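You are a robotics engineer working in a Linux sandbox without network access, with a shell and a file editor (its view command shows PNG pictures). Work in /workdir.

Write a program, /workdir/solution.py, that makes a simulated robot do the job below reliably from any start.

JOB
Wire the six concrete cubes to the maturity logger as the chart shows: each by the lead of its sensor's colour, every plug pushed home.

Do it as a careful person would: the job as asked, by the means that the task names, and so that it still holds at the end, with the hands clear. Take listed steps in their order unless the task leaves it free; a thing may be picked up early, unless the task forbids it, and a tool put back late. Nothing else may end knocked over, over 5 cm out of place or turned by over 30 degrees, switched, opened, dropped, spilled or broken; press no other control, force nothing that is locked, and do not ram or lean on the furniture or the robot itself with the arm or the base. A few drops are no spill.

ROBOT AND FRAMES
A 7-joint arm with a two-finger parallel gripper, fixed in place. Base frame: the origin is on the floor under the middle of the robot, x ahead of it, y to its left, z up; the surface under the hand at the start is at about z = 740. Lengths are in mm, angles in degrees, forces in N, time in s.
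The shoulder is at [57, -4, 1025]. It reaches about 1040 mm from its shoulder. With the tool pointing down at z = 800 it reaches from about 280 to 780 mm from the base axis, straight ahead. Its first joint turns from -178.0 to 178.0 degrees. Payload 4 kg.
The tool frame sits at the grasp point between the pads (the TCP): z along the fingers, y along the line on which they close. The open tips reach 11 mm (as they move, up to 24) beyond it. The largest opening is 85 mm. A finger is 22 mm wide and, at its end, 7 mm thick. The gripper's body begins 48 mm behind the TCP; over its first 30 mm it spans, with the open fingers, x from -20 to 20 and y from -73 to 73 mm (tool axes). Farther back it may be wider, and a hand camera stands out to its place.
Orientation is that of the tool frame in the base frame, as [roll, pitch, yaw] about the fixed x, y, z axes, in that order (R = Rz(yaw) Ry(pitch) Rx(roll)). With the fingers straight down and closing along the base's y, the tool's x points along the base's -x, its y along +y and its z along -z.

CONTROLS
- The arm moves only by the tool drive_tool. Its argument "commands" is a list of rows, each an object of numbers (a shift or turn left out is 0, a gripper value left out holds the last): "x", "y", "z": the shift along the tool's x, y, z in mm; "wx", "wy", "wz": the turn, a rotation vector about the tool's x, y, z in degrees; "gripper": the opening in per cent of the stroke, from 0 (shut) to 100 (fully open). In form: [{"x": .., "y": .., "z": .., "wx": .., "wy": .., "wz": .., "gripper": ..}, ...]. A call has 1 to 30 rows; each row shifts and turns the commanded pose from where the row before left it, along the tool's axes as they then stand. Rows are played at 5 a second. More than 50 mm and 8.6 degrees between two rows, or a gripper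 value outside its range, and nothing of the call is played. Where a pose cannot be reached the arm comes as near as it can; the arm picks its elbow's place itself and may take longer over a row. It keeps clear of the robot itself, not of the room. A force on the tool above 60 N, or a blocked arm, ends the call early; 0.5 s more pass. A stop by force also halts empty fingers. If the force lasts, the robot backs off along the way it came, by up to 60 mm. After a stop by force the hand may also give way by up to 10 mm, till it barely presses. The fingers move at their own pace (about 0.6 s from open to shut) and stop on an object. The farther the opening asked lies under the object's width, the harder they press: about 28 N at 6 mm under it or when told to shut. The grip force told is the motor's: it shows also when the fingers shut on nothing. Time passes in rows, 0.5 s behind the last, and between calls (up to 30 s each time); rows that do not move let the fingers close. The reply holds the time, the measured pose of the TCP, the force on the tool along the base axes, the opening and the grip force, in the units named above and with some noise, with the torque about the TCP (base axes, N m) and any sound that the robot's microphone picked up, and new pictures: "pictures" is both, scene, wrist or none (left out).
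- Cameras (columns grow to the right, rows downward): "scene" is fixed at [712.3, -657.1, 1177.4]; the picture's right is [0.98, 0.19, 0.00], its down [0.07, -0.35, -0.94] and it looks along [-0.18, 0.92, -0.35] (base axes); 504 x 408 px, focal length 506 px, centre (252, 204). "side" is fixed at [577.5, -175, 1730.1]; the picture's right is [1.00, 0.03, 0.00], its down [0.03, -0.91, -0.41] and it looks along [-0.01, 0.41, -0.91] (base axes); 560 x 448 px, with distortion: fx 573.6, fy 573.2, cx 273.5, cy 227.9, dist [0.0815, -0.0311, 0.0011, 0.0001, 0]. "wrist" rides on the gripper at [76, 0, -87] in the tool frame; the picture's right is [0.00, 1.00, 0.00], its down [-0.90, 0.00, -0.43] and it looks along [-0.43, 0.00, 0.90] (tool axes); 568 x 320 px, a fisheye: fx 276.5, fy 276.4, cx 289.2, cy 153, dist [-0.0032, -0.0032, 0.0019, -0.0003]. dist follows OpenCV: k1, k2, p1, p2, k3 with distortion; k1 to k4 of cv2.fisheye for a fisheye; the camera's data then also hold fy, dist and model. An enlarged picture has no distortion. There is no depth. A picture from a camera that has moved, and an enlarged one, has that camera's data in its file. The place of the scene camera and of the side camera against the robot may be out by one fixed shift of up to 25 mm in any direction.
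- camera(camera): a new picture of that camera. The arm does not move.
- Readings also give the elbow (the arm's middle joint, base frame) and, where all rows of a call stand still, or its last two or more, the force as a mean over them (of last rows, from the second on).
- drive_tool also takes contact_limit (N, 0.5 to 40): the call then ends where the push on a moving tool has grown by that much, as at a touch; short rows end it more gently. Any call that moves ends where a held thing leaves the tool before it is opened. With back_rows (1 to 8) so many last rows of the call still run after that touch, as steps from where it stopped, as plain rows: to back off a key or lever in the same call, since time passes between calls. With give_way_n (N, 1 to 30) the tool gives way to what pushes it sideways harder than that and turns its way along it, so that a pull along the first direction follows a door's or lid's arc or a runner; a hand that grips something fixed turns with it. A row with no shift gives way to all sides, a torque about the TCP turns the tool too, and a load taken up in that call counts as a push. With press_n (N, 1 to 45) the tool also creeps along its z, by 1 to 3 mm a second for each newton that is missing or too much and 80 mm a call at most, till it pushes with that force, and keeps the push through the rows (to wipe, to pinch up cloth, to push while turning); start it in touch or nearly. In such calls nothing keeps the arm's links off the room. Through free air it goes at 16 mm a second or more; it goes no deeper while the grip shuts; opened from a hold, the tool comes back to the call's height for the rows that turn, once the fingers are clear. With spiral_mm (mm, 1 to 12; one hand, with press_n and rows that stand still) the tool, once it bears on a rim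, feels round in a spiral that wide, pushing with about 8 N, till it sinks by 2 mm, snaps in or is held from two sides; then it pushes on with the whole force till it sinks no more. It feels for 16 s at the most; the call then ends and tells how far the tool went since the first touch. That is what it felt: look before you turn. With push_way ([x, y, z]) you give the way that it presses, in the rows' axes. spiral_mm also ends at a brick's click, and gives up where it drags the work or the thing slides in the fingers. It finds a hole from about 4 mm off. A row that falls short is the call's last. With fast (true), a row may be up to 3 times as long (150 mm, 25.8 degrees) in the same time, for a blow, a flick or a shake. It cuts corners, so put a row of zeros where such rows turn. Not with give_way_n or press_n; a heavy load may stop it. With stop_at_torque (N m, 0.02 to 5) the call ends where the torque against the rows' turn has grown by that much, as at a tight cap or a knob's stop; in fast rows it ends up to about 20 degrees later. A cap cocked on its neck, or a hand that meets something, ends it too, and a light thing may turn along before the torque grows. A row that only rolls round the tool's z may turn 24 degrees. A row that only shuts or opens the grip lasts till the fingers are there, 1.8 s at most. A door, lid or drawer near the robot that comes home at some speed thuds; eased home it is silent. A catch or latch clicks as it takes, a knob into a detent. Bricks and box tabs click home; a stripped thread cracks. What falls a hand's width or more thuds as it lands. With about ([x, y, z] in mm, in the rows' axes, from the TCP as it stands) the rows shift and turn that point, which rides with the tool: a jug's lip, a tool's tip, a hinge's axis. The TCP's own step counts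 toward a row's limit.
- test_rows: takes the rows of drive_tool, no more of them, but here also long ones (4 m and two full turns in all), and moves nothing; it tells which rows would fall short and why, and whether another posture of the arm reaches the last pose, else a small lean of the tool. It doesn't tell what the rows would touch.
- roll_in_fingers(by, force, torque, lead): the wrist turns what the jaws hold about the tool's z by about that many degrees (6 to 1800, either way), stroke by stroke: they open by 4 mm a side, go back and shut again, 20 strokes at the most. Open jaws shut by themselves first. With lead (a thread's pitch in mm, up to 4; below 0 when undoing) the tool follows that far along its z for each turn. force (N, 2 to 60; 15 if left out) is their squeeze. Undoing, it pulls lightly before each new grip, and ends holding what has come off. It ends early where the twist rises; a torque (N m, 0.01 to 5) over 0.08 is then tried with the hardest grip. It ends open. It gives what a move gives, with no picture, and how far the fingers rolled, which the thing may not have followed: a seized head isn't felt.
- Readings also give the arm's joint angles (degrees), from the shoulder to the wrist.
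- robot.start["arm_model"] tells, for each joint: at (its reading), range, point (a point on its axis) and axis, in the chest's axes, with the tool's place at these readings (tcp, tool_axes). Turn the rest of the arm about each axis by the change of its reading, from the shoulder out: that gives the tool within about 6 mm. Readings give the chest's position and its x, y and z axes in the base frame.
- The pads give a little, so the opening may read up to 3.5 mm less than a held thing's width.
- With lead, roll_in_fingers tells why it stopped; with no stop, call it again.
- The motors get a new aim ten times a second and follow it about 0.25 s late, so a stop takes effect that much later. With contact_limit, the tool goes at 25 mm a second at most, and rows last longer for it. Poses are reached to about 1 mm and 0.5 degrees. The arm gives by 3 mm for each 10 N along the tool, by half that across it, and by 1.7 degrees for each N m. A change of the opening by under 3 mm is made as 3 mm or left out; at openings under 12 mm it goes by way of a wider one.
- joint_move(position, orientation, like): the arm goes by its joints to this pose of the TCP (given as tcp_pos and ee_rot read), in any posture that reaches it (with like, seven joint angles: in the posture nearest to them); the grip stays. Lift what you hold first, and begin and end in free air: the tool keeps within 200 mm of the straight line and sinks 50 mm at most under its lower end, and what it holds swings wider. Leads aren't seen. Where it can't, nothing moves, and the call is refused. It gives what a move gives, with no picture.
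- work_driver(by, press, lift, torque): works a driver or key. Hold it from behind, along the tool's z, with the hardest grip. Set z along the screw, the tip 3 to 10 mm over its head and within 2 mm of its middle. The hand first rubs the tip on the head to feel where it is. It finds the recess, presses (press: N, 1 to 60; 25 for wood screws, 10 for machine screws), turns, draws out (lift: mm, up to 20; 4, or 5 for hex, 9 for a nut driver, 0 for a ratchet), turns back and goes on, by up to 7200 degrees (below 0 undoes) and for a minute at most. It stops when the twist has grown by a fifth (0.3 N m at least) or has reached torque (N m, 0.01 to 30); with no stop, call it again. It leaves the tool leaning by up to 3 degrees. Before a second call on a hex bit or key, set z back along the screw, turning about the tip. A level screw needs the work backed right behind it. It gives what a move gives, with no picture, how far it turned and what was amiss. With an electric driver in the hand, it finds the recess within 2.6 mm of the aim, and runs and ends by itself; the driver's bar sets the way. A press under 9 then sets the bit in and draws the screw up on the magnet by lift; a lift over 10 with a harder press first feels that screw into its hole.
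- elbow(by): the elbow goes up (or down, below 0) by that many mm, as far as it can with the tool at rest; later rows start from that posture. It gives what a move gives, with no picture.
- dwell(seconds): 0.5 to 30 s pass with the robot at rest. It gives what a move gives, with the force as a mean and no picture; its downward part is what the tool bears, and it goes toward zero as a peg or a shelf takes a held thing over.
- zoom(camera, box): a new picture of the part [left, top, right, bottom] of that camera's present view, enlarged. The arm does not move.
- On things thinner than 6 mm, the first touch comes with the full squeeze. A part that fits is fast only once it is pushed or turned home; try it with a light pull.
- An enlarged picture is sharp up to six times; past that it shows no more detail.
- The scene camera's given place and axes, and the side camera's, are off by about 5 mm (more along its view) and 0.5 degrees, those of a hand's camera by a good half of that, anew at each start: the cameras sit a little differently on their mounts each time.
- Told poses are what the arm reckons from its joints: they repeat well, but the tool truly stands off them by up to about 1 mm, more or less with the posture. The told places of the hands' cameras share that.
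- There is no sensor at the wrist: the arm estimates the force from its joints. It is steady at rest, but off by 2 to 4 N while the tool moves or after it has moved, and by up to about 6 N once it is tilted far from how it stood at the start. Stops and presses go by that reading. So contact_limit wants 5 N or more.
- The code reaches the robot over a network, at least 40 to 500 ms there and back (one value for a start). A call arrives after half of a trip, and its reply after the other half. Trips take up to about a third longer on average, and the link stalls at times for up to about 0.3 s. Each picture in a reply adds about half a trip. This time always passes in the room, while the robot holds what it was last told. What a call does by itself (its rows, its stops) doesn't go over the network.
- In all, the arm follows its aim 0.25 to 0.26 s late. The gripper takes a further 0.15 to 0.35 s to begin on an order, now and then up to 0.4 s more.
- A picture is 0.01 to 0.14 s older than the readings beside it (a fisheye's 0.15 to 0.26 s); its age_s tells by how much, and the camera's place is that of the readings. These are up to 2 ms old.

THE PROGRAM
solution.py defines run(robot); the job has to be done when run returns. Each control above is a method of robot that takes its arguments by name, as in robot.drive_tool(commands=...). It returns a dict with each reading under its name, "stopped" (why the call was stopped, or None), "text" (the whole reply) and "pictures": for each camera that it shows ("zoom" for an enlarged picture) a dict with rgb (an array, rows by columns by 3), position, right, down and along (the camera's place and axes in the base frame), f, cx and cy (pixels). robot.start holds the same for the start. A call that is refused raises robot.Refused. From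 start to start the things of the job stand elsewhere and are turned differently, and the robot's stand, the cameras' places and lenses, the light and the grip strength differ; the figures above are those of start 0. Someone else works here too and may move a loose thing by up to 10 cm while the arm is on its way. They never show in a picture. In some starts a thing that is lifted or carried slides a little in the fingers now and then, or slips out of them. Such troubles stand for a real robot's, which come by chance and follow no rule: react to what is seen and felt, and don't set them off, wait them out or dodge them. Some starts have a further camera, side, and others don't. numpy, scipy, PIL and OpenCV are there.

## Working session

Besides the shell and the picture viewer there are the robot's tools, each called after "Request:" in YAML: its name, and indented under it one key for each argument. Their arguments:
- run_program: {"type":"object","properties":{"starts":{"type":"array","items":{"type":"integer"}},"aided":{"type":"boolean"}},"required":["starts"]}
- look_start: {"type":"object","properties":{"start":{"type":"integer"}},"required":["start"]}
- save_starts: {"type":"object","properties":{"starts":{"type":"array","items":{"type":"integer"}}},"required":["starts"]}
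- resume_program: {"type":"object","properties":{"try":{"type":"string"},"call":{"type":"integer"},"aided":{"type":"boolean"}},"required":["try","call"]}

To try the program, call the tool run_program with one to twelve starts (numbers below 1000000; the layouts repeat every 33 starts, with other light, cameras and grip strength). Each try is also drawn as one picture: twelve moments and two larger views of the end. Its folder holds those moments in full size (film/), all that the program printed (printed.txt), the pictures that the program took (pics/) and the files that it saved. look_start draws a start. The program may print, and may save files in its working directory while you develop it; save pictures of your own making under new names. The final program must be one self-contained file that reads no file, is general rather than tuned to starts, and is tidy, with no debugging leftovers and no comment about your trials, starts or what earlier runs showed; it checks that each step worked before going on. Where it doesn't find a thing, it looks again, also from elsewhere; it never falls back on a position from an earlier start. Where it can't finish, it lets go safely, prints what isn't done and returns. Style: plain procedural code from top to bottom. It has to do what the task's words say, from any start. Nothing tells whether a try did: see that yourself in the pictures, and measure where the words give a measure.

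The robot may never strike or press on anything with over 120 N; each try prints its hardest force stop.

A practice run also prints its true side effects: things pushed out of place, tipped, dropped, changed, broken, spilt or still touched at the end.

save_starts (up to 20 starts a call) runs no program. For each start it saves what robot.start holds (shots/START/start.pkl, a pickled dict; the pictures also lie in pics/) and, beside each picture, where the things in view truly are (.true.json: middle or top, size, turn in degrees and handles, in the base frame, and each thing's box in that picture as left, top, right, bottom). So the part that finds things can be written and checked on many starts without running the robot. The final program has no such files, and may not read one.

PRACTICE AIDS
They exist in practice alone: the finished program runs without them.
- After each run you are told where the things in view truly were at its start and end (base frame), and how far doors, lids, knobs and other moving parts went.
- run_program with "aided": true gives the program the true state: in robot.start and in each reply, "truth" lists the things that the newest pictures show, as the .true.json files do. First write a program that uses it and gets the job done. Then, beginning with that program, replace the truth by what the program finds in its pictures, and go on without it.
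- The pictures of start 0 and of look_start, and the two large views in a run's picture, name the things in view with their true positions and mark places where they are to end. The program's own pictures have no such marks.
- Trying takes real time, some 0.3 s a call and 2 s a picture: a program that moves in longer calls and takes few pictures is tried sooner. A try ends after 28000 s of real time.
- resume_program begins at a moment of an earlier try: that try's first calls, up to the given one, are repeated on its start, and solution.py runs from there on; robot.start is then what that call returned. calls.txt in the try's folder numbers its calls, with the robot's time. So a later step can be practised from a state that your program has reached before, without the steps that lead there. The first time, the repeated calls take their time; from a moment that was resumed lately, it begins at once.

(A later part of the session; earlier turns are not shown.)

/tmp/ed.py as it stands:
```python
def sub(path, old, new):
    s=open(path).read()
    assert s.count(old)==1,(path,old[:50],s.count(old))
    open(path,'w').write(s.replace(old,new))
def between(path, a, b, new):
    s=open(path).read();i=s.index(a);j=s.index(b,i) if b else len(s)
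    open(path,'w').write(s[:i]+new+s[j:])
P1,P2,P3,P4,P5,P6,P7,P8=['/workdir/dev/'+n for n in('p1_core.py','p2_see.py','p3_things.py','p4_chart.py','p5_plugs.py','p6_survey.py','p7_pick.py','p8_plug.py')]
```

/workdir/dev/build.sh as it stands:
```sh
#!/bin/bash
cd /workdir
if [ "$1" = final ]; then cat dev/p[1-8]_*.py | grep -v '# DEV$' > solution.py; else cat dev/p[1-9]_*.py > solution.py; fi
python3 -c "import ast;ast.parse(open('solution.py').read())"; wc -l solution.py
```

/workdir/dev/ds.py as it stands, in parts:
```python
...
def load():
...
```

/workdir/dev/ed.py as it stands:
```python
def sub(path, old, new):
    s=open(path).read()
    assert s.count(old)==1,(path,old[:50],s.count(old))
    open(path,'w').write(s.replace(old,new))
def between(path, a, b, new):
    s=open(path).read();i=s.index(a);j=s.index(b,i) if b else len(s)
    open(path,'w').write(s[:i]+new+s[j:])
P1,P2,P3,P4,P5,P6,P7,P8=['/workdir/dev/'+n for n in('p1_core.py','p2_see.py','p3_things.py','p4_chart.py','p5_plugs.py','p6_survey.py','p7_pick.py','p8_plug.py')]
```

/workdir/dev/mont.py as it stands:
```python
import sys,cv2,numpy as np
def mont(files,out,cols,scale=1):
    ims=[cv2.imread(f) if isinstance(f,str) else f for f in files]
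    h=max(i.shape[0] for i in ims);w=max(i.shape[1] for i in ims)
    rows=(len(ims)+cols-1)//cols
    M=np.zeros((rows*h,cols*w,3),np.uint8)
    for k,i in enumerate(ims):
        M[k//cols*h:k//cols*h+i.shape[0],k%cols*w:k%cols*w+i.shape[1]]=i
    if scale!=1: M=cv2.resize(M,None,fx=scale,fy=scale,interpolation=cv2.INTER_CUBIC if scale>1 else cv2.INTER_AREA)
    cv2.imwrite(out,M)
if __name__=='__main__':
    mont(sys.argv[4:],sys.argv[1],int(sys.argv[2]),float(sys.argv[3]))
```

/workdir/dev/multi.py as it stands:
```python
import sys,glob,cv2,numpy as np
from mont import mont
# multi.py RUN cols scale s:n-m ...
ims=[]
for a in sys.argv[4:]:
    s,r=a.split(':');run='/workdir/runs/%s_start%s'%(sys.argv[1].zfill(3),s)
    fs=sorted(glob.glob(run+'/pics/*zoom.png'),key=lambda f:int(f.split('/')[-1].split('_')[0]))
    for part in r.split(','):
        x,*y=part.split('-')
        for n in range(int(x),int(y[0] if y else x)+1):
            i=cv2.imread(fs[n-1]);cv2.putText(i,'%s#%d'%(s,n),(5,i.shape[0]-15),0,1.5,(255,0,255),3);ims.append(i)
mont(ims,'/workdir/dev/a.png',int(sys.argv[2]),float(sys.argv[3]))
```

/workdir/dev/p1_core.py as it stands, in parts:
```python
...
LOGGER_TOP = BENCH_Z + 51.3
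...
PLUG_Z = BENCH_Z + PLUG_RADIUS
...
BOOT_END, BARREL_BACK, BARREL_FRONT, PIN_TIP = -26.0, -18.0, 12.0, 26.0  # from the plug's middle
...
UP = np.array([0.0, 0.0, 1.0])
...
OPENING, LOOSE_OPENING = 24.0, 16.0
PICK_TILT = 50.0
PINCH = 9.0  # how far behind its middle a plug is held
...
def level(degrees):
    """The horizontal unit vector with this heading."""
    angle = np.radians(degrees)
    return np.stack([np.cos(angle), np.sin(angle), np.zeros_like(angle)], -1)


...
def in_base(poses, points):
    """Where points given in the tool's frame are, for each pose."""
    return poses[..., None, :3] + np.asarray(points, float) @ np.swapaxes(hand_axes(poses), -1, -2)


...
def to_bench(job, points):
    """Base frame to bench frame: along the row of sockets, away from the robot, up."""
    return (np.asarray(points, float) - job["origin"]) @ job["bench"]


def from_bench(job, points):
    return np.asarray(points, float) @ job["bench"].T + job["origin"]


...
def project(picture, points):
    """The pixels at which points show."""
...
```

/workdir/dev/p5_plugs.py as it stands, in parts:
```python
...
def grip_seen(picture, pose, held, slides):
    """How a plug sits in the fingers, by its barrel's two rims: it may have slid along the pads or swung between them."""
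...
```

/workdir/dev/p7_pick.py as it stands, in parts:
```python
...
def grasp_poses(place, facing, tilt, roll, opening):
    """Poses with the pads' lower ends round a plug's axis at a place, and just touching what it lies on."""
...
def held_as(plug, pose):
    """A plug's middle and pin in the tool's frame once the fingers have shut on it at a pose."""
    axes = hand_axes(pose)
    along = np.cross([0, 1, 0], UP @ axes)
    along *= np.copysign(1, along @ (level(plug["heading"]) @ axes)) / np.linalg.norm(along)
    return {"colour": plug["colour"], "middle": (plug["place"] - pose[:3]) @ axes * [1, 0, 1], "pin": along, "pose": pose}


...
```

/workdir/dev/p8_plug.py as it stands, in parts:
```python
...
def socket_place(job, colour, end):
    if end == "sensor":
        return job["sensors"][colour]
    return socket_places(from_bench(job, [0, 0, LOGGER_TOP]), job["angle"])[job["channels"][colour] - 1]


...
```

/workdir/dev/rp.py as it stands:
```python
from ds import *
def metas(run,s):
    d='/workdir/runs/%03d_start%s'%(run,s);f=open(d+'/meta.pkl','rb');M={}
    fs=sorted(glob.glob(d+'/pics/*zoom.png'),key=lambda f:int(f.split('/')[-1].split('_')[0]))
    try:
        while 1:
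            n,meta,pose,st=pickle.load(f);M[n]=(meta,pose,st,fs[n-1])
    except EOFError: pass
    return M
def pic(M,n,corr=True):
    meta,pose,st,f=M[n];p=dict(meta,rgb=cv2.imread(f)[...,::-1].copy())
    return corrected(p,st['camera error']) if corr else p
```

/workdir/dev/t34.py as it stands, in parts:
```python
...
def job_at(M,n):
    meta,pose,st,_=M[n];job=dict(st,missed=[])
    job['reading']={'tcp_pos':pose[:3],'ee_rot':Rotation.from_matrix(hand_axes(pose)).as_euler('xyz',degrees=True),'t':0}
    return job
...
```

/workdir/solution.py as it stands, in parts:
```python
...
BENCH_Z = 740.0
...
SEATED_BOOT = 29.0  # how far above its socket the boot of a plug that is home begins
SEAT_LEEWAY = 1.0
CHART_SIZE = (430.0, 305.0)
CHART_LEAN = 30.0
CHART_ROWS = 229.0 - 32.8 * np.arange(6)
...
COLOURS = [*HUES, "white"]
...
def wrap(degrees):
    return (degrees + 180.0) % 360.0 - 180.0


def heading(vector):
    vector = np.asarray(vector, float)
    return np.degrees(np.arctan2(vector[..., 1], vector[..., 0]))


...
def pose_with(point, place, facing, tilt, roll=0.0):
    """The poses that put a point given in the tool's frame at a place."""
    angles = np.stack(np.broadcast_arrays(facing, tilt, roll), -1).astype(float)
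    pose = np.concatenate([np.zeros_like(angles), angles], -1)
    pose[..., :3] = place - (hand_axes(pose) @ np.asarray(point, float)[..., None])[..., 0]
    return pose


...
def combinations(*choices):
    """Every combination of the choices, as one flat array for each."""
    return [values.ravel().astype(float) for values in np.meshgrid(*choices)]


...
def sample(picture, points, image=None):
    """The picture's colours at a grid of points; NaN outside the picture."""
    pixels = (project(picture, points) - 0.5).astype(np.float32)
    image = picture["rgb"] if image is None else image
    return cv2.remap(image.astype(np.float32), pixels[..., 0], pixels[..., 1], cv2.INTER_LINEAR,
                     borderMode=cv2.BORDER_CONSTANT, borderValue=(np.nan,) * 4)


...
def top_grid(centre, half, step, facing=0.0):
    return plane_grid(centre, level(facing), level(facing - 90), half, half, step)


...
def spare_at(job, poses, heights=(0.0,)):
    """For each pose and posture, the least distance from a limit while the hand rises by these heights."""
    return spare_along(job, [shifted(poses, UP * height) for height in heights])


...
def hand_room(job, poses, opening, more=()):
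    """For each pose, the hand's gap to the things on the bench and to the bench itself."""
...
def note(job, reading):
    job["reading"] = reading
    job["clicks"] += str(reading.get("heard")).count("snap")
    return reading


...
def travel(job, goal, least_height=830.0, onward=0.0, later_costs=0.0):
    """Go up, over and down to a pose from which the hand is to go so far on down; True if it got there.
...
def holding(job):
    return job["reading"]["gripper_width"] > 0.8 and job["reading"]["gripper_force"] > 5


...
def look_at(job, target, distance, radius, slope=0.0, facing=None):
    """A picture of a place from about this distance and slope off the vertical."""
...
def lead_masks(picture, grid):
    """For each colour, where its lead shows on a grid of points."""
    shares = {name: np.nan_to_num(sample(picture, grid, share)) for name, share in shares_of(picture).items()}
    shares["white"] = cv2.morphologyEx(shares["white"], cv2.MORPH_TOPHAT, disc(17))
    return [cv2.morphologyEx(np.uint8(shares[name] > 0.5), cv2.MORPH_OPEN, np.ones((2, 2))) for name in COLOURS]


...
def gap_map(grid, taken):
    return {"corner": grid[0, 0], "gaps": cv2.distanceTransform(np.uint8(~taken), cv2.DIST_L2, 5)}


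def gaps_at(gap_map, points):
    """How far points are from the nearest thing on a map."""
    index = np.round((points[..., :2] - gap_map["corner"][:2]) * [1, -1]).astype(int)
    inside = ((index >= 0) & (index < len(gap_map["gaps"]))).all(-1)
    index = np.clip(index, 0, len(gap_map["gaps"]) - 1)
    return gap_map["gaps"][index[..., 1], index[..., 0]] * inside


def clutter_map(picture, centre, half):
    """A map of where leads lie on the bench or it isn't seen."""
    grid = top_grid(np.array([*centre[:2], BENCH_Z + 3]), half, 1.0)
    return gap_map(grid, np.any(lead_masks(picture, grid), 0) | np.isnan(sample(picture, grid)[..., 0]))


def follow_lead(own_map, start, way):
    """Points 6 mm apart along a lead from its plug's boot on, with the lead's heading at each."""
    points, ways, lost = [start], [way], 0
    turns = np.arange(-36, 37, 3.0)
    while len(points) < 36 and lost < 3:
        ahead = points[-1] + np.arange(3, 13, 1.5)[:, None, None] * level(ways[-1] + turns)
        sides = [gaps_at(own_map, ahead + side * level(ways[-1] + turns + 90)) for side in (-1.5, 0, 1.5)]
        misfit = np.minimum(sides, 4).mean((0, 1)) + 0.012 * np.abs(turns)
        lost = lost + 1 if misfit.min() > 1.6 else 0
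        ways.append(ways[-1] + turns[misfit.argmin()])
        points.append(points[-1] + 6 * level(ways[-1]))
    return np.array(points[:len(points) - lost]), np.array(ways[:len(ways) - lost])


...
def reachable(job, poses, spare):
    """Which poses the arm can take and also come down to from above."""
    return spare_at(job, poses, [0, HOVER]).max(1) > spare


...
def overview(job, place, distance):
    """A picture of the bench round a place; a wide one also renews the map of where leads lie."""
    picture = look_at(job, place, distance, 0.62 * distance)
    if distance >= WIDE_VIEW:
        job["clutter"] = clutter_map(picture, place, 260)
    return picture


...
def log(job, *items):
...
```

View /workdir/dev/a.png

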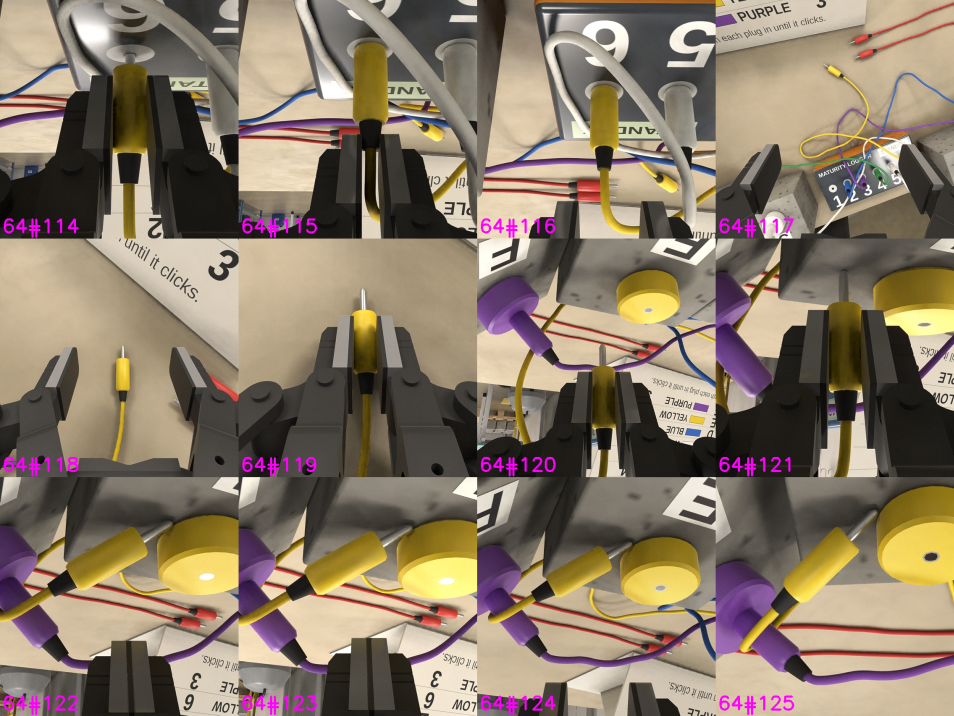

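```bash
cd /workdir/dev; cat ds.py; grep -h " logger " ../runs/027_start*/log.txt | grep -v "==\|seat" | cut -c1-220; grep -h " chart " ../runs/027_start*/log.txt | sed 's/.*}//' | tr '\n' ' '; python3 - <<'E'
from rp import *
M=metas(27,49);print(M[20][2]['arm'])
import json,glob
f=glob.glob('/workdir/shots/0/pics/*side*.true.json')[0];print(open(f).read()[:1500])
E
```

```text
import glob,pickle,sys,os,json
for _f in sorted(glob.glob('/workdir/dev/p[0-9]_*.py')): exec(open(_f).read())
from mont import mont
np.set_printoptions(suppress=True,linewidth=200)
def load():
    if os.path.exists('dev/ds.pkl'): return pickle.load(open('dev/ds.pkl','rb'))
    out={}
    for f in sorted(glob.glob('runs/007_*/data.pkl')):
        D=pickle.load(open(f,'rb'));centre,angle=D.pop('frame')
        e,m,a=fit_logger([ring_sighting(D[k],centre,angle) for k in ['log%d'%i for i in range(5)]+['over']],centre,angle)
        s=int(f.split('start')[1].split('/')[0]);print(s,e.round(2),m.round(1),round(a,2))
        out[s]=({k:corrected(p,e) for k,p in D.items()},{'origin':m*[1,1,0],'bench':np.c_[level(a),level(a+90),UP],'angle':a})
    pickle.dump(out,open('dev/ds.pkl','wb'));return out
def u8(a): return np.clip(np.nan_to_num(a),0,255).astype(np.uint8)[...,::-1].copy()
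61 #7 logger 0.98 [369.2, -220.3, 791.3] 270.00 [-0.3, -1.3, 2.9, -0.1, -0.2, -0.0] [6, 6, 6, 6, 6, 6] [-220.3, -309.2, 1024.9]
61 #7 logger 0.98 [523.3, 141.3, 791.3] 314.85 [1.4, 1.2, -1.0, -0.0, 0.1, -0.1] [6, 6, 6, 6, 6, 6] [-226.5, -427.8, 1024.7]
64 #7 logger 0.98 [523.9, 71.5, 791.3] 315.10 [-1.1, 1.6, -2.2, 0.1, -0.0, 0.1] [6, 6, 6, 6, 6, 6] [-278.1, -378.2, 1024.8]
55 #7 logger 0.98 [558.2, 106.8, 791.3] 315.37 [1.8, -2.1, 2.8, -0.2, -0.1, -0.0] [6, 6, 6, 6, 6, 6] [-279.6, -426.1, 1024.6]
64 #7 logger 0.98 [452.9, 142.0, 791.3] 315.16 [-0.3, 0.9, -1.1, 0.0, -0.0, -0.0] [6, 6, 6, 6, 6, 6] [-178.4, -377.7, 1024.9]
78 #7 logger 0.98 [371.3, -220.3, 791.3] 270.00 [-2.9, -0.1, 0.2, 0.1, 0.0, -0.0] [6, 6, 6, 6, 6, 6] [-220.2, -311.3, 1024.7]
59 #7 logger 0.97 [488.3, 106.8, 791.3] 314.98 [-2.9, 1.0, 2.0, 0.1, -0.0, -0.0] [6, 6, 6, 6, 6, 6] [-227.1, -378.4, 1024.8]
67 #7 logger 0.98 [369.6, -370.6, 791.3] 269.98 [-0.9, 2.0, -2.7, -0.1, -0.1, 0.1] [6, 6, 6, 6, 6, 6] [-370.5, -309.7, 1024.7]
64 #7 logger 0.96 [319.0, -368.3, 791.3] 269.82 [-5.0, 0.4, -2.3, 0.2, -0.0, -0.2] [6, 6, 6, 6, 6, 6] [-367.4, -260.1, 1024.8]
61 #7 logger 0.97 [487.0, 107.8, 791.3] 315.06 [-6.9, 0.4, -3.7, 0.0, -0.1, -0.1] [6, 6, 6, 6, 6, 6] [-226.1, -378.0, 1024.9]
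62 #7 logger 0.98 [522.5, 212.2, 791.3] 315.18 [-0.1, -0.3, -3.6, 0.0, 0.1, 0.1] [6, 6, 6, 6, 6, 6] [-178.5, -476.5, 1024.8]
59 #7 logger 0.97 [488.0, 176.9, 791.3] 314.88 [0.5, -0.5, -0.5, -0.1, 0.2, -0.0] [6, 6, 6, 6, 6, 6] [-176.6, -427.9, 1024.9]
 [-86.5, 370.8, 0.0]  [-95.0, 349.2, 0.0]  [-12.2, 352.4, 0.0]  [-106.0, 322.5, 0.0]  [-84.1, 356.9, 0.0]  [24.0, 326.8, 0.0]  [-93.7, 341.8, 0.0]  [-126.4, 353.6, 0.0]  [69.2, 356.4, 0.0]  [113.6, 353.3, 0.0]  [7.0, 330.9, 0.0]  [14.5, 348.5, 0.0] {'shoulder': array([  60.2,    0.1, 1024.7]), 'upper': np.float64(420.84530412017193), 'fore': np.float64(314.3906805234532), 'hand': np.float64(309.50016155084637), 'range': array([[-175.,  175.],
       [-126.,  126.],
       [-175.,  175.],
       [   2.,  145.],
       [-175.,  175.],
       [-117.,  117.],
       [-175.,  175.]])}
{"time_s": 0.0, "things": [{"name": "green probe lead", "centre": [534.0, 343.0, 742.0], "corners": [[661.0, 252.0, 746.0], [440.0, 442.0, 742.0], [422.0, 424.0, 742.0], [631.0, 231.0, 746.0]], "top_z": 746.0, "box": [198, 155, 319, 255]}, {"name": "green probe plug", "centre": [645.0, 212.0, 746.0], "size": [12.0, 12.0, 52.0], "yaw": -145.0, "tilt": 90, "foot_top_z": [739.0, 753.0], "box": [302, 254, 320, 278]}, {"name": "green probe plug", "centre": [675.0, 233.0, 746.0], "size": [12.0, 12.0, 52.0], "yaw": 36.0, "tilt": 90, "foot_top_z": [739.0, 753.0], "box": [319, 245, 336, 267]}, {"name": "red probe lead", "centre": [881.0, -22.0, 744.0], "corners": [[852.0, 126.0, 746.0], [816.0, 118.0, 746.0], [905.0, -160.0, 747.0], [930.0, -155.0, 743.0]], "top_z": 748.0, "box": [410, 318, 491, 458]}, {"name": "red probe plug", "centre": [808.0, 141.0, 746.0], "size": [12.0, 12.0, 52.0], "yaw": -159.0, "tilt": 90, "foot_top_z": [738.0, 754.0], "box": [398,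 294, 412, 322]}, {"name": "red probe plug", "centre": [843.0, 148.0, 746.0], "size": [12.0, 12.0, 52.0], "yaw": -158.0, "tilt": 90, "foot_top_z": [738.0, 754.0], "box": [418, 291, 433, 319]}, {"name": "white probe lead", "centre": [430.0, 326.0, 742.0], "corners": [[349.0, 435.0, 742.0], [327.0, 416.0, 742.0], [519.0, 199.0, 746.0], [540.0, 228.0, 746.0]], "top_z": 746.0, "box": [150, 158, 253, 272]}, {"name": "white probe plug", "centre": [539.0, 185.0, 746.0], "size": [12.0, 12.0, 52.0], "yaw": -126.0, "tilt": 90, "foot_top_z": [
```

View /workdir/start0/pics/000_scene.png

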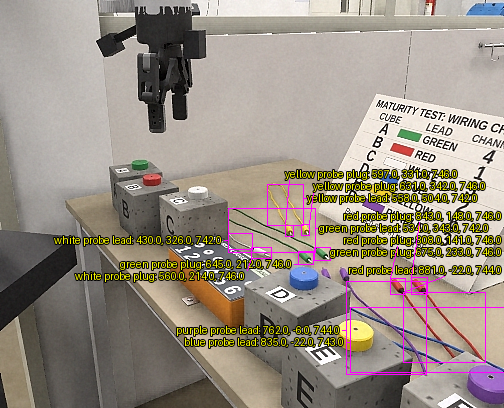

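View /workdir/dev/c2.png

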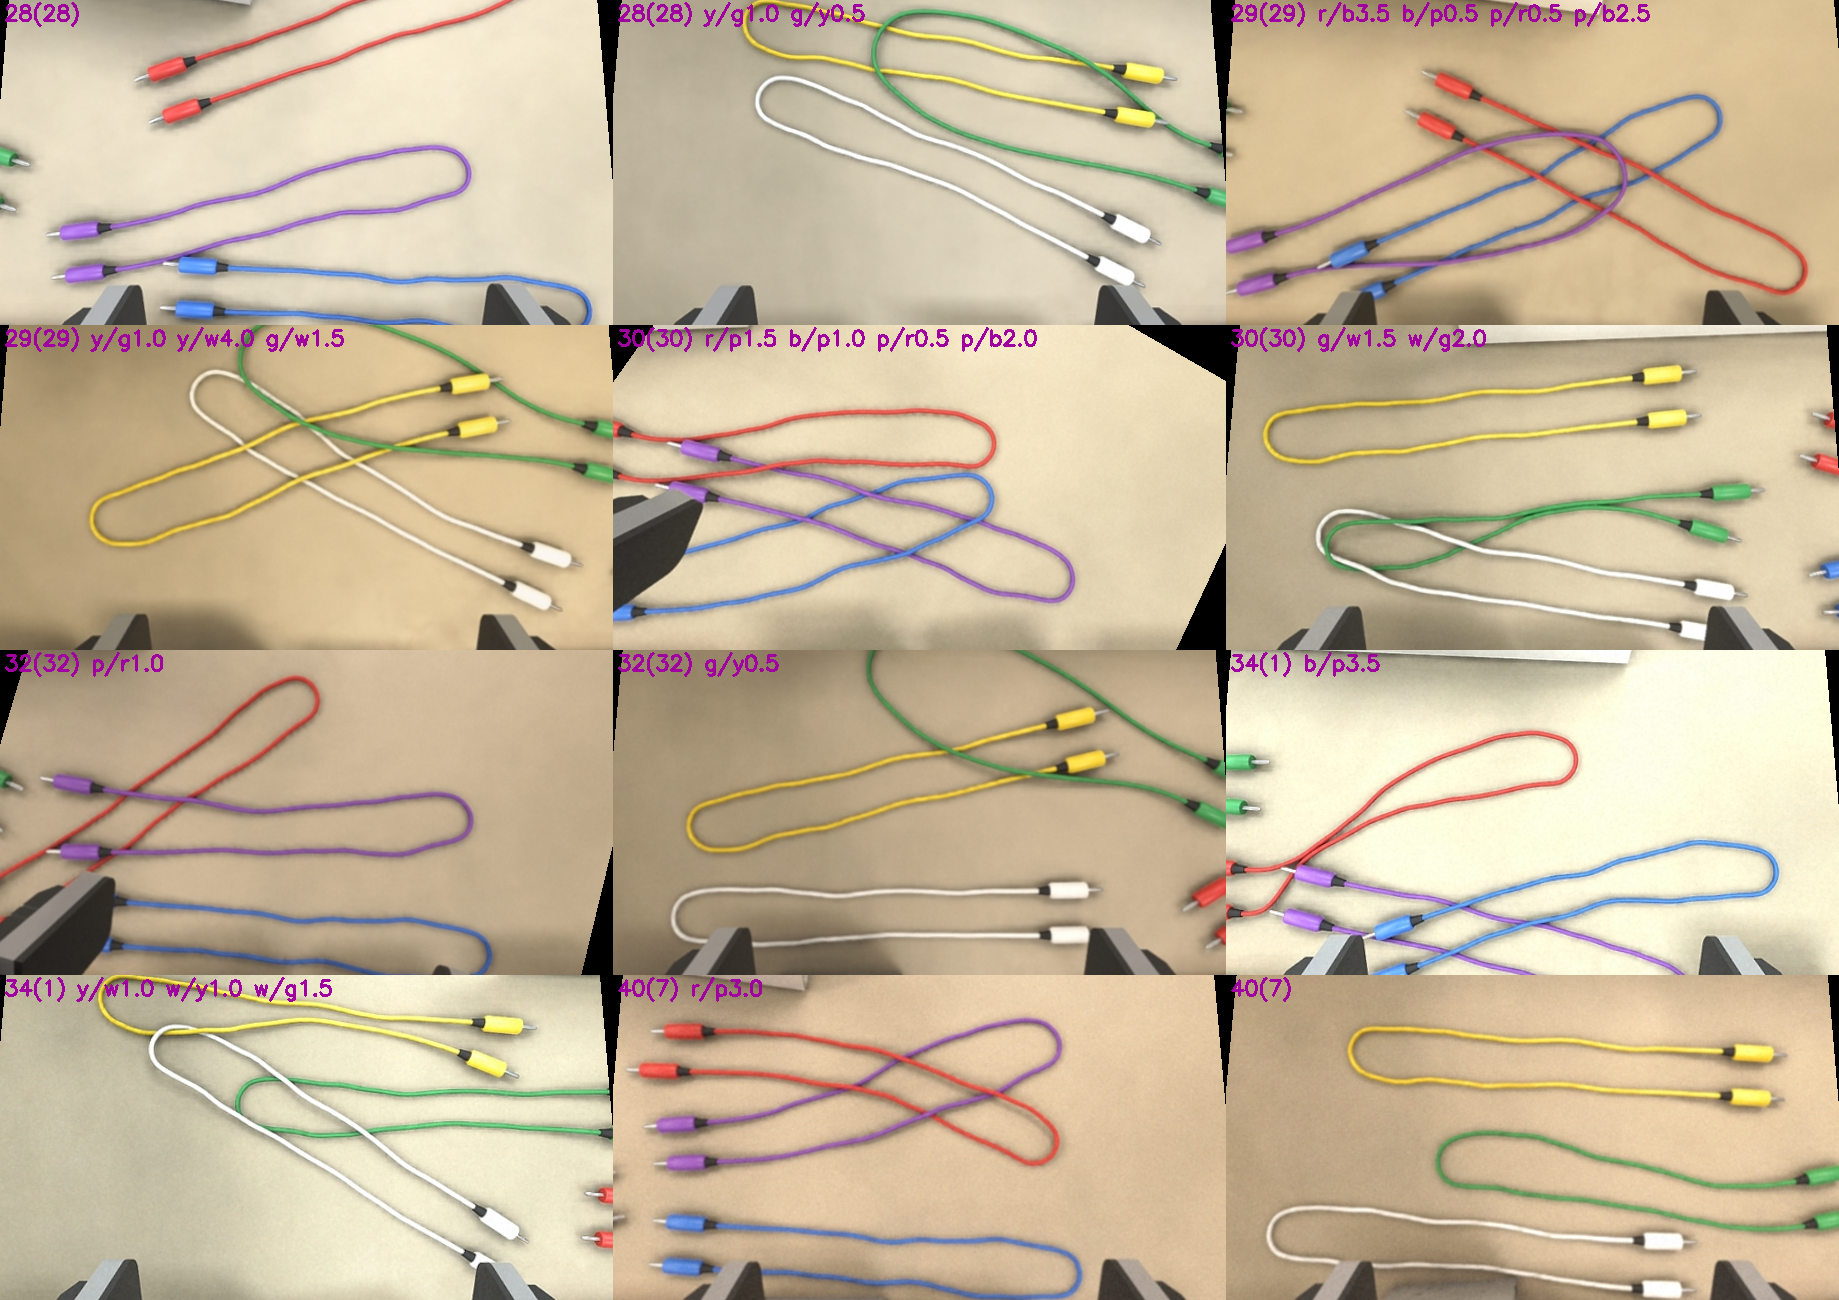

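```bash
cd /workdir/dev; python3 - <<'E'
import json,glob,numpy as np,collections
L=collections.defaultdict(list);P=[];names=set()
for s in range(33):
    T={}
    for f in glob.glob('/workdir/shots/%d/pics/*.true.json'%s):
        for t in json.load(open(f))['things']:
            names.add(t['name']);T[(t['name'],tuple(t['centre']))]=t
    for (n,c),t in T.items():
        if 'lead' in n and 'corners' in t:
            q=np.array(t['corners']);e=sorted(np.linalg.norm(q-np.roll(q,1,0),axis=1))
            L[n].append(e[-1]+e[-2]+e[0])
for n,v in L.items(): print(n,len(v),np.percentile(v,[0,25,50,75,100]).round())
print(names)
E
cat t47.py
```

```text
green probe lead 33 [546. 593. 601. 604. 605.]
red probe lead 33 [591. 606. 609. 610. 612.]
white probe lead 33 [579. 599. 603. 604. 606.]
blue probe lead 33 [589. 598. 603. 604. 606.]
yellow probe lead 33 [585. 611. 613. 613. 615.]
purple probe lead 33 [570. 598. 601. 602. 604.]
{'white probe plug', 'yellow probe lead', 'blue probe lead', 'red probe lead', 'yellow probe plug', 'white probe lead', 'blue probe plug', 'green probe lead', 'green probe plug', 'purple probe lead', 'red probe plug'}
from t34 import *
seen=set();ims=[]
for run in (27,23):
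  for d in sorted(glob.glob('runs/%03d_start*'%run)):
    s=d.split('start')[1]
    if int(s)%33 in seen: continue
    seen.add(int(s)%33);M=metas(run,s)
    L=[l for l in open(d+'/log.txt') if ' order ' in l][0];n=int(L.split()[1][1:])
    for k,al in ((n-2,250),(n-1,-250)):
        job=job_at(M,k);p=pic(M,k);place=from_bench(job,[al,215,BENCH_Z+3])
        c=crossings(p,place,250)
        g=plane_grid(from_bench(job,[al,205,BENCH_Z+3]),level(job['angle']),-level(job['angle']+90),245,130,0.8)
        im=u8(sample(p,g));cv2.putText(im,'%s(%d) '%(s,int(s)%33)+' '.join('%s/%s%.1f'%(COLOURS[i][0],COLOURS[j][0],c[i,j]) for i,j in zip(*np.nonzero(c))),(4,20),0,0.7,(160,0,160),2);ims.append(im)
print(len(ims),ims[0].shape)
for k in range(0,len(ims),12): mont(ims[k:k+12],'dev/c%d.png'%(k//12),3,1.0)
```

```bash
cd /workdir/dev; python3 multi.py 27 4 0.5 54:13,20,23,27,34,42,49,57,64,71,78,81
```

```text
(no output)
```

View /workdir/dev/a.png

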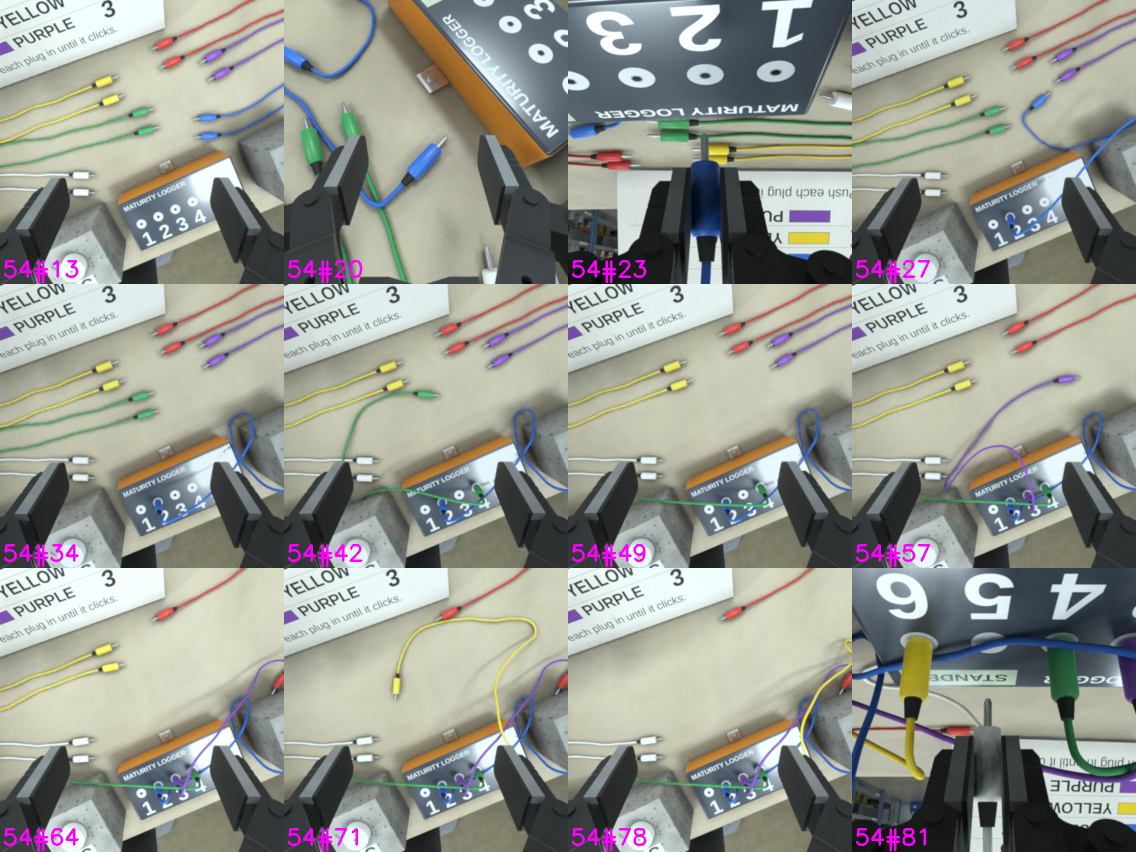

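```bash
cd /workdir/dev; sed -n 222,250p ../runs/027_start54/log.txt | grep -v bear | cut -c1-170; python3 multi.py 27 3 0.7 54:85-90
```

```text
1085 #80   way 27.12 27.12 n 6 turn -61.76 flips 0 top 980.00 q [-12.0, 21.0, 0.0, 109.0, -56.0, 41.0, -82.0]
1100 #81  hole facing -90.00 0.36 [1.3, 0.7] fit 0.40 4 0.93
1106 #82  poke [1.0, 0.0] depth 8.56 fit 0.80 9 1.02 tip [3.2, 0.7, -8.6]
1111 #82  boot 6.40 [-0.2, -0.3, -0.4]
1123 #82  push 6.40 click 1
1128 #84  seat white logger None match 0.28 rise None off 4.10
1128 #84   way 7.23 7.23 n 2 turn 0.85 flips 0 top 940.00 q [-20.0, 22.0, 0.0, 118.0, -59.0, 40.0, -68.0]
1135 #85  seat white logger -90 match 0.36 rise 4.30 off 0.20
1135 #85   way 15.93 15.93 n 2 turn -35.16 flips 0 top 929.10 q [47.0, 17.0, 51.0, 134.0, -100.0, 18.0, -77.0]
1141 #86  seat white logger -125 match 0.65 rise 4.10 off 1.28
1143 #86   way 10.53 10.53 n 1 turn 34.95 flips 0 top 990.00 q [13.0, 22.0, 38.0, 111.0, -66.0, 56.0, -71.0]
1152 #86  pull 11.60 2.49
1158 #88  pulled -0.20 5.00 0.94 [-2.5, -0.1, 9.7] [-0.9, 0.3, -0.6] 11.60
1166 #89  swept None 70.09 [-0.8, -0.9, 1.2]
1169 #90  spot [-0.0, 150.0] turn 75.00 cost 15.02
1169 #90   way 24.34 24.78 n 7 turn 74.80 flips 0 top 960.00 q [55.0, 71.0, 32.0, 59.0, 21.0, 66.0, -111.0]
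1186 #90  laid True 1.19 11.60 swing True
1194 #90  take plugging touch 0.33 width 11.60 miss 1.76 up 1.20
1196 #91  grip -4.40 -7 1.06
1197 #91   way 21.60 21.60 n 5 turn -74.97 flips 0 top 980.00 q [14.0, 24.0, 35.0, 109.0, -68.0, 53.0, -73.0]
1211 #92  hole facing -90.00 0.33 [2.0, 1.4] fit -3.00 -2 0.84
1216 #93  poke [1.0, 0.0] depth 0.91 fit -3.40 -6 1.02 tip [-0.8, 0.1, -0.4]
1222 #94  poke [1.2, 0.0] depth 7.77 fit -3.60 -5 0.91 tip [1.9, 0.3, -7.5]
```

View /workdir/dev/a.png

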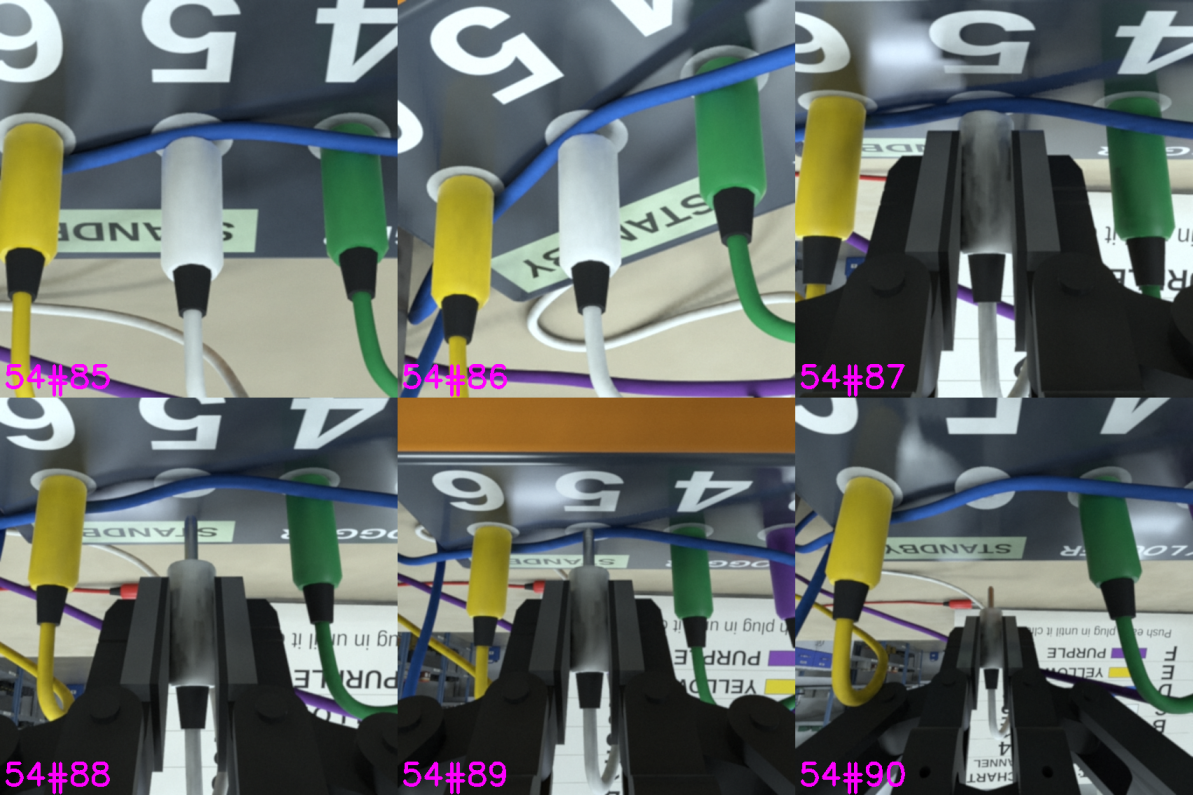

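```bash
cd /workdir/dev; python3 - <<'E'
from t34 import *
M=metas(27,54)
job=job_at(M,88);hole=socket_place(job,'white','logger')
lying = {"colour": 'white', "place": from_bench(job, [0, 150, PLUG_Z]), "heading": job["angle"] - 90}
held = held_as(lying, grasp_poses(lying["place"] - PINCH * level(lying["heading"]), lying["heading"], PICK_TILT, 0, OPENING))
g=grip_seen(pic(M,88),M[88][1],held,(-10,20))
ims=[]
for n in (88,89,90):
    tip=in_base(M[n][1],[g['middle']+PIN_TIP*g['pin']])[0];p=pic(M,n)
    print(n,(to_bench(job,tip)-to_bench(job,hole)).round(1),M[n][1][3:].round(1))
    im=p['rgb'][...,::-1].copy()
    for q,c in((tip,(0,0,255)),(hole,(0,255,0)),(tip*[1,1,0]+UP*LOGGER_TOP,(255,0,255))): cv2.circle(im,tuple(int(v) for v in project(p,q)),2,c,-1)
    ims.append(im[60:330,150:420])
mont(ims,'/workdir/dev/a.png',3,1.5)
E
```

```text
88 [-1.7 -1.8  9.7] [-134.6  -40.2   -0.2]
89 [  0.4 -13.5   3.3] [-134.6  -43.     0.4]
90 [-0.5 70.2  3. ] [-134.4  -43.5   -0.3]
```

View /workdir/dev/a.png

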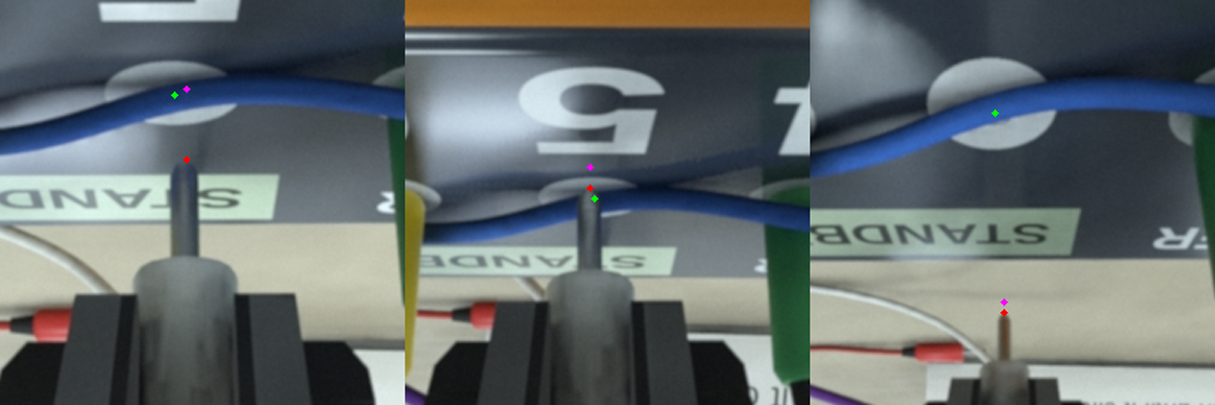

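```bash
cd /workdir/dev; cat > e50.py <<'E'
from ed import *
sub(P1,'''SEAT_LEEWAY = 1.0
''','''SEAT_LEEWAY = 1.0
LEAD_LENGTH = 690.0  # from where a plug is held to the tip of the other plug
''')
between(P7,'def clutter_map(','def follow_lead(','''def clutter_map(job, pictures, leave_out=None):
    """A map of where leads lie on the bench or it isn't seen, without the lead of one colour."""
    grid = top_grid(from_bench(job, [0, 200, BENCH_Z + 3]), 480, 1.0)
    masks = [mask for picture in pictures for name, mask in zip(COLOURS, lead_masks(picture, grid)) if name != leave_out]
    return gap_map(grid, np.any(masks, 0) | np.all([np.isnan(sample(picture, grid)[..., 0]) for picture in pictures], 0))


''')
sub(P7,'job["clutter"] = clutter_map(picture, place, 260)','job["clutter"] = clutter_map(job, [picture])')
open(P7,'a').write('''

def high_pose(job, place):
    """The pose in which the hand is best placed to hold a lead up at a place."""
    turn, tilt, nearer = combinations([0, -20, 20], np.arange(50, 101, 10), [0, 40, 80, 120])
    bearing = heading(place - job["arm"]["shoulder"])
    poses = pose_with([0, 0, 0], place - nearer[:, None] * level(bearing), bearing + turn, tilt)
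    return poses[np.argmin(0.1 * np.abs(turn) + 0.2 * tilt + 0.3 * nearer + 3 * np.maximum(12 - spare_at(job, poses).max(1), 0))]


def laying_way(job, clutter, end):
    """Where to set a hanging plug down and where its lead is to turn, so that all of it lies on the bench on the way to an end."""
    along, away, way = combinations(np.arange(-400, 401, 20), np.arange(120, 281, 20), np.arange(0, 360, 15))
    spots, pins, length = from_bench(job, np.c_[along, away, 0 * way + PLUG_Z]), level(way), LEAD_LENGTH - 200
    straight = (length ** 2 - ((spots - end) ** 2).sum(1)) / (2 * np.maximum(length - (pins * (spots - end)).sum(1), 1))
    bends = spots - straight[:, None] * pins
    gaps = gaps_at(clutter, spots[:, None] + np.array([-50, -25, 0, 25])[:, None] * pins[:, None])
    cost = np.maximum([30, 50, 50, 35] - gaps, 0).sum(1) + 2 * np.maximum(150 - straight, 0)
    cost += 2 * np.maximum(np.abs(to_bench(job, bends)[:, 1] - 190) - 80, 0) + 0.05 * np.abs(along)
    cheap = np.argsort(cost)[:1500]
    later = [grasp_poses(spots[cheap], way[cheap] + off, PICK_TILT, 0, OPENING) for off in (0, -25, 25)]
    cost = cost[cheap] + sum(25 * ~reachable(job, grasps, 5) + np.clip(25 - hand_room(job, grasps, OPENING), 0, 40) for grasps in later)
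    best = cheap[cost.argmin()]
    log(job, " tail", to_bench(job, spots[best])[:2], wrap(way[best] - job["angle"]), "bend", to_bench(job, bends[best])[:2], "cost", cost.min())  # DEV
    return spots[best], bends[best]


def hoist(job, clutter, over, hole):
    """Lift a held plug over a place till all of its lead hangs free, then lay the lead down on top of the others.

    Tells whether it came free.
    """
    end = from_bench(job, [to_bench(job, hole)[0], 140, PLUG_Z])
    spot, bend = laying_way(job, clutter, end)
    straight = np.linalg.norm(bend - spot)
    stops = [(over, 300), (over, 550), (over, LEAD_LENGTH + 60), (spot, LEAD_LENGTH + 60), (spot + 30 * (spot - bend) / straight, LEAD_LENGTH + 10),
             (bend, LEAD_LENGTH - 30 - straight), (end, 170)]
    for number, (place, height) in enumerate(stops):
        pose = high_pose(job, np.array([*place[:2], BENCH_Z + height]))
        there = travel(job, pose)
        log(job, " hoist", number, there, to_bench(job, pose[:3]), pose[4], np.array(job["reading"]["wrist_force"]), job["reading"]["gripper_width"])  # DEV
        job["robot"].camera(camera="scene")  # DEV
        if not (there and holding(job)):
            return False
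        if number == 3:
            note(job, job["robot"].dwell(seconds=3))
    return True
''')
E
python3 e50.py; cd ..; bash dev/build.sh; cat >> solution.py <<'E'


_si = set_in
def set_in(job, held, end, blind):
    if end == "logger" and held["colour"] not in job.setdefault("hoisted", []):
        job["hoisted"].append(held["colour"])
        side = np.sign(to_bench(job, held["pose"][:3] - 200 * level(held["pose"][3]))[0])
        side = -1 if held["colour"] in ("white", "green", "yellow") else 1
        hoist(job, clutter_map(job, job["pics"], held["colour"]), from_bench(job, [220 * side, 200, 0]), socket_place(job, held["colour"], end))
    return _si(job, held, end, blind)
_co = connect
def connect(job, colour, end):
    st = job.pop("pics", None)
    pics = [look_at(job, from_bench(job, [along, 215, BENCH_Z]), 370, 220, 0, job["angle"] + 90) for along in (250, -250)]
    job["pics"] = pics
    _co(job, colour, end)
_keep = keep
def keep(job, picture):
    pics = job.pop("pics", None); _keep(job, picture); job["pics"] = pics
def lead_order(job):
    return ["green", "blue", "white"]
def inspect(job):
    [look_at(job, from_bench(job, [along, 215, BENCH_Z]), 370, 220, 0, job["angle"] + 90) for along in (250, -250)]
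    job["rises"] = dict.fromkeys(job["rises"], 0.0)
E
```

```text
1841 solution.py
```

Request:
run_program:
  starts: [91,59]

```text
start 91: the program ran to its end; ended at 997 s after 553 calls; force stops 0; side effects: none; picture: runs/028_start91/film.png
truly, at the start (base frame, mm): green probe lead middle [501.0, 420.0, 743.0]; green probe plug middle [622.0, 290.0, 746.0], turned -131.0 degrees; green probe plug middle [645.0, 319.0, 746.0], turned 49.0 degrees; red probe lead middle [889.0, 173.0, 742.0]; red probe plug middle [740.0, 269.0, 746.0], turned 51.0 degrees; red probe plug middle [762.0, 296.0, 746.0], turned 51.0 degrees; white probe lead middle [497.0, 509.0, 743.0]; white probe plug middle [543.0, 339.0, 746.0], turned -154.0 degrees; white probe plug middle [576.0, 352.0, 746.0], turned -33.0 degrees; blue probe lead middle [786.0, 36.0, 742.0]; blue probe plug middle [649.0, 151.0, 746.0], turned -148.0 degrees; blue probe plug middle [679.0, 170.0, 746.0], turned 36.0 degrees; yellow probe lead middle [416.0, 567.0, 743.0]; yellow probe plug middle [559.0, 462.0, 746.0], turned 52.0 degrees; yellow probe plug middle [574.0, 492.0, 746.0], turned -125.0 degrees; purple probe lead middle [760.0, 143.0, 742.0]
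truly, at the end (base frame, mm): green probe lead middle [367.0, 361.0, 841.0]; green probe plug middle [500.0, 165.0, 804.0], turned -131.0 degrees; green probe plug middle [190.0, 506.0, 868.0], turned 178.0 degrees; red probe lead middle [889.0, 173.0, 742.0]; red probe plug middle [740.0, 269.0, 746.0], turned 51.0 degrees; red probe plug middle [762.0, 296.0, 746.0], turned 51.0 degrees; white probe lead middle [455.0, 315.0, 823.0]; white probe plug middle [379.0, 321.0, 868.0], turned -50.0 degrees; white probe plug middle [523.0, 142.0, 804.0], turned -102.0 degrees; blue probe lead middle [552.0, 216.0, 813.0]; blue probe plug middle [453.0, 212.0, 804.0], turned 81.0 degrees; blue probe plug middle [629.0, 60.0, 868.0], turned -52.0 degrees; yellow probe lead middle [390.0, 529.0, 742.0]; yellow probe plug middle [496.0, 380.0, 746.0], turned 51.0 degrees; yellow probe plug middle [578.0, 495.0, 746.0], turned -112.0 degrees; purple probe lead middle [761.0, 143.0, 742.0]
plugged 12 t 996.8

start 59: the program ran to its end; ended at 1036 s after 503 calls; force stops 0; side effects: none; picture: runs/028_start59/film.png
truly, at the start (base frame, mm): green probe lead middle [590.0, -48.0, 743.0]; green probe plug middle [538.0, -215.0, 746.0], turned -6.0 degrees; green probe plug middle [571.0, -225.0, 746.0], turned -12.0 degrees; red probe lead middle [647.0, -501.0, 743.0]; red probe plug middle [628.0, -327.0, 746.0], turned -177.0 degrees; red probe plug middle [665.0, -323.0, 746.0], turned 179.0 degrees; white probe lead middle [484.0, 104.0, 742.0]; white probe plug middle [478.0, -74.0, 746.0], turned -164.0 degrees; white probe plug middle [513.0, -64.0, 746.0], turned 16.0 degrees; blue probe lead middle [478.0, -526.0, 742.0]; blue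 probe plug middle [461.0, -350.0, 746.0], turned 180.0 degrees; blue probe plug middle [496.0, -350.0, 746.0], turned 180.0 degrees; yellow probe lead middle [594.0, 91.0, 743.0]; yellow probe plug middle [616.0, -82.0, 746.0], turned 13.0 degrees; yellow probe plug middle [659.0, -77.0, 746.0], turned 16.0 degrees; purple probe lead middle [599.0, -528.0, 743.0]
truly, at the end (base frame, mm): green probe lead middle [424.0, 0.0, 825.0]; green probe plug middle [370.0, -236.0, 804.0], turned -146.0 degrees; green probe plug middle [378.0, 229.0, 868.0], turned -92.0 degrees; red probe lead middle [647.0, -501.0, 743.0]; red probe plug middle [628.0, -327.0, 746.0], turned -177.0 degrees; red probe plug middle [665.0, -323.0, 746.0], turned 179.0 degrees; white probe lead middle [445.0, -126.0, 829.0]; white probe plug middle [370.0, -269.0, 804.0], turned 164.0 degrees; white probe plug middle [366.0, -33.0, 868.0], turned -132.0 degrees; blue probe lead middle [471.0, -318.0, 815.0]; blue probe plug middle [370.0, -171.0, 804.0], turned 47.0 degrees; blue probe plug middle [380.0, -399.0, 868.0], turned -5.0 degrees; yellow probe lead middle [564.0, 63.0, 744.0]; yellow probe plug middle [597.0, -109.0, 746.0], turned -163.0 degrees; yellow probe plug middle [611.0, -102.0, 746.0], turned -151.0 degrees; purple probe lead middle [602.0, -527.0, 743.0]
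plugged 12 t 1035.5
```

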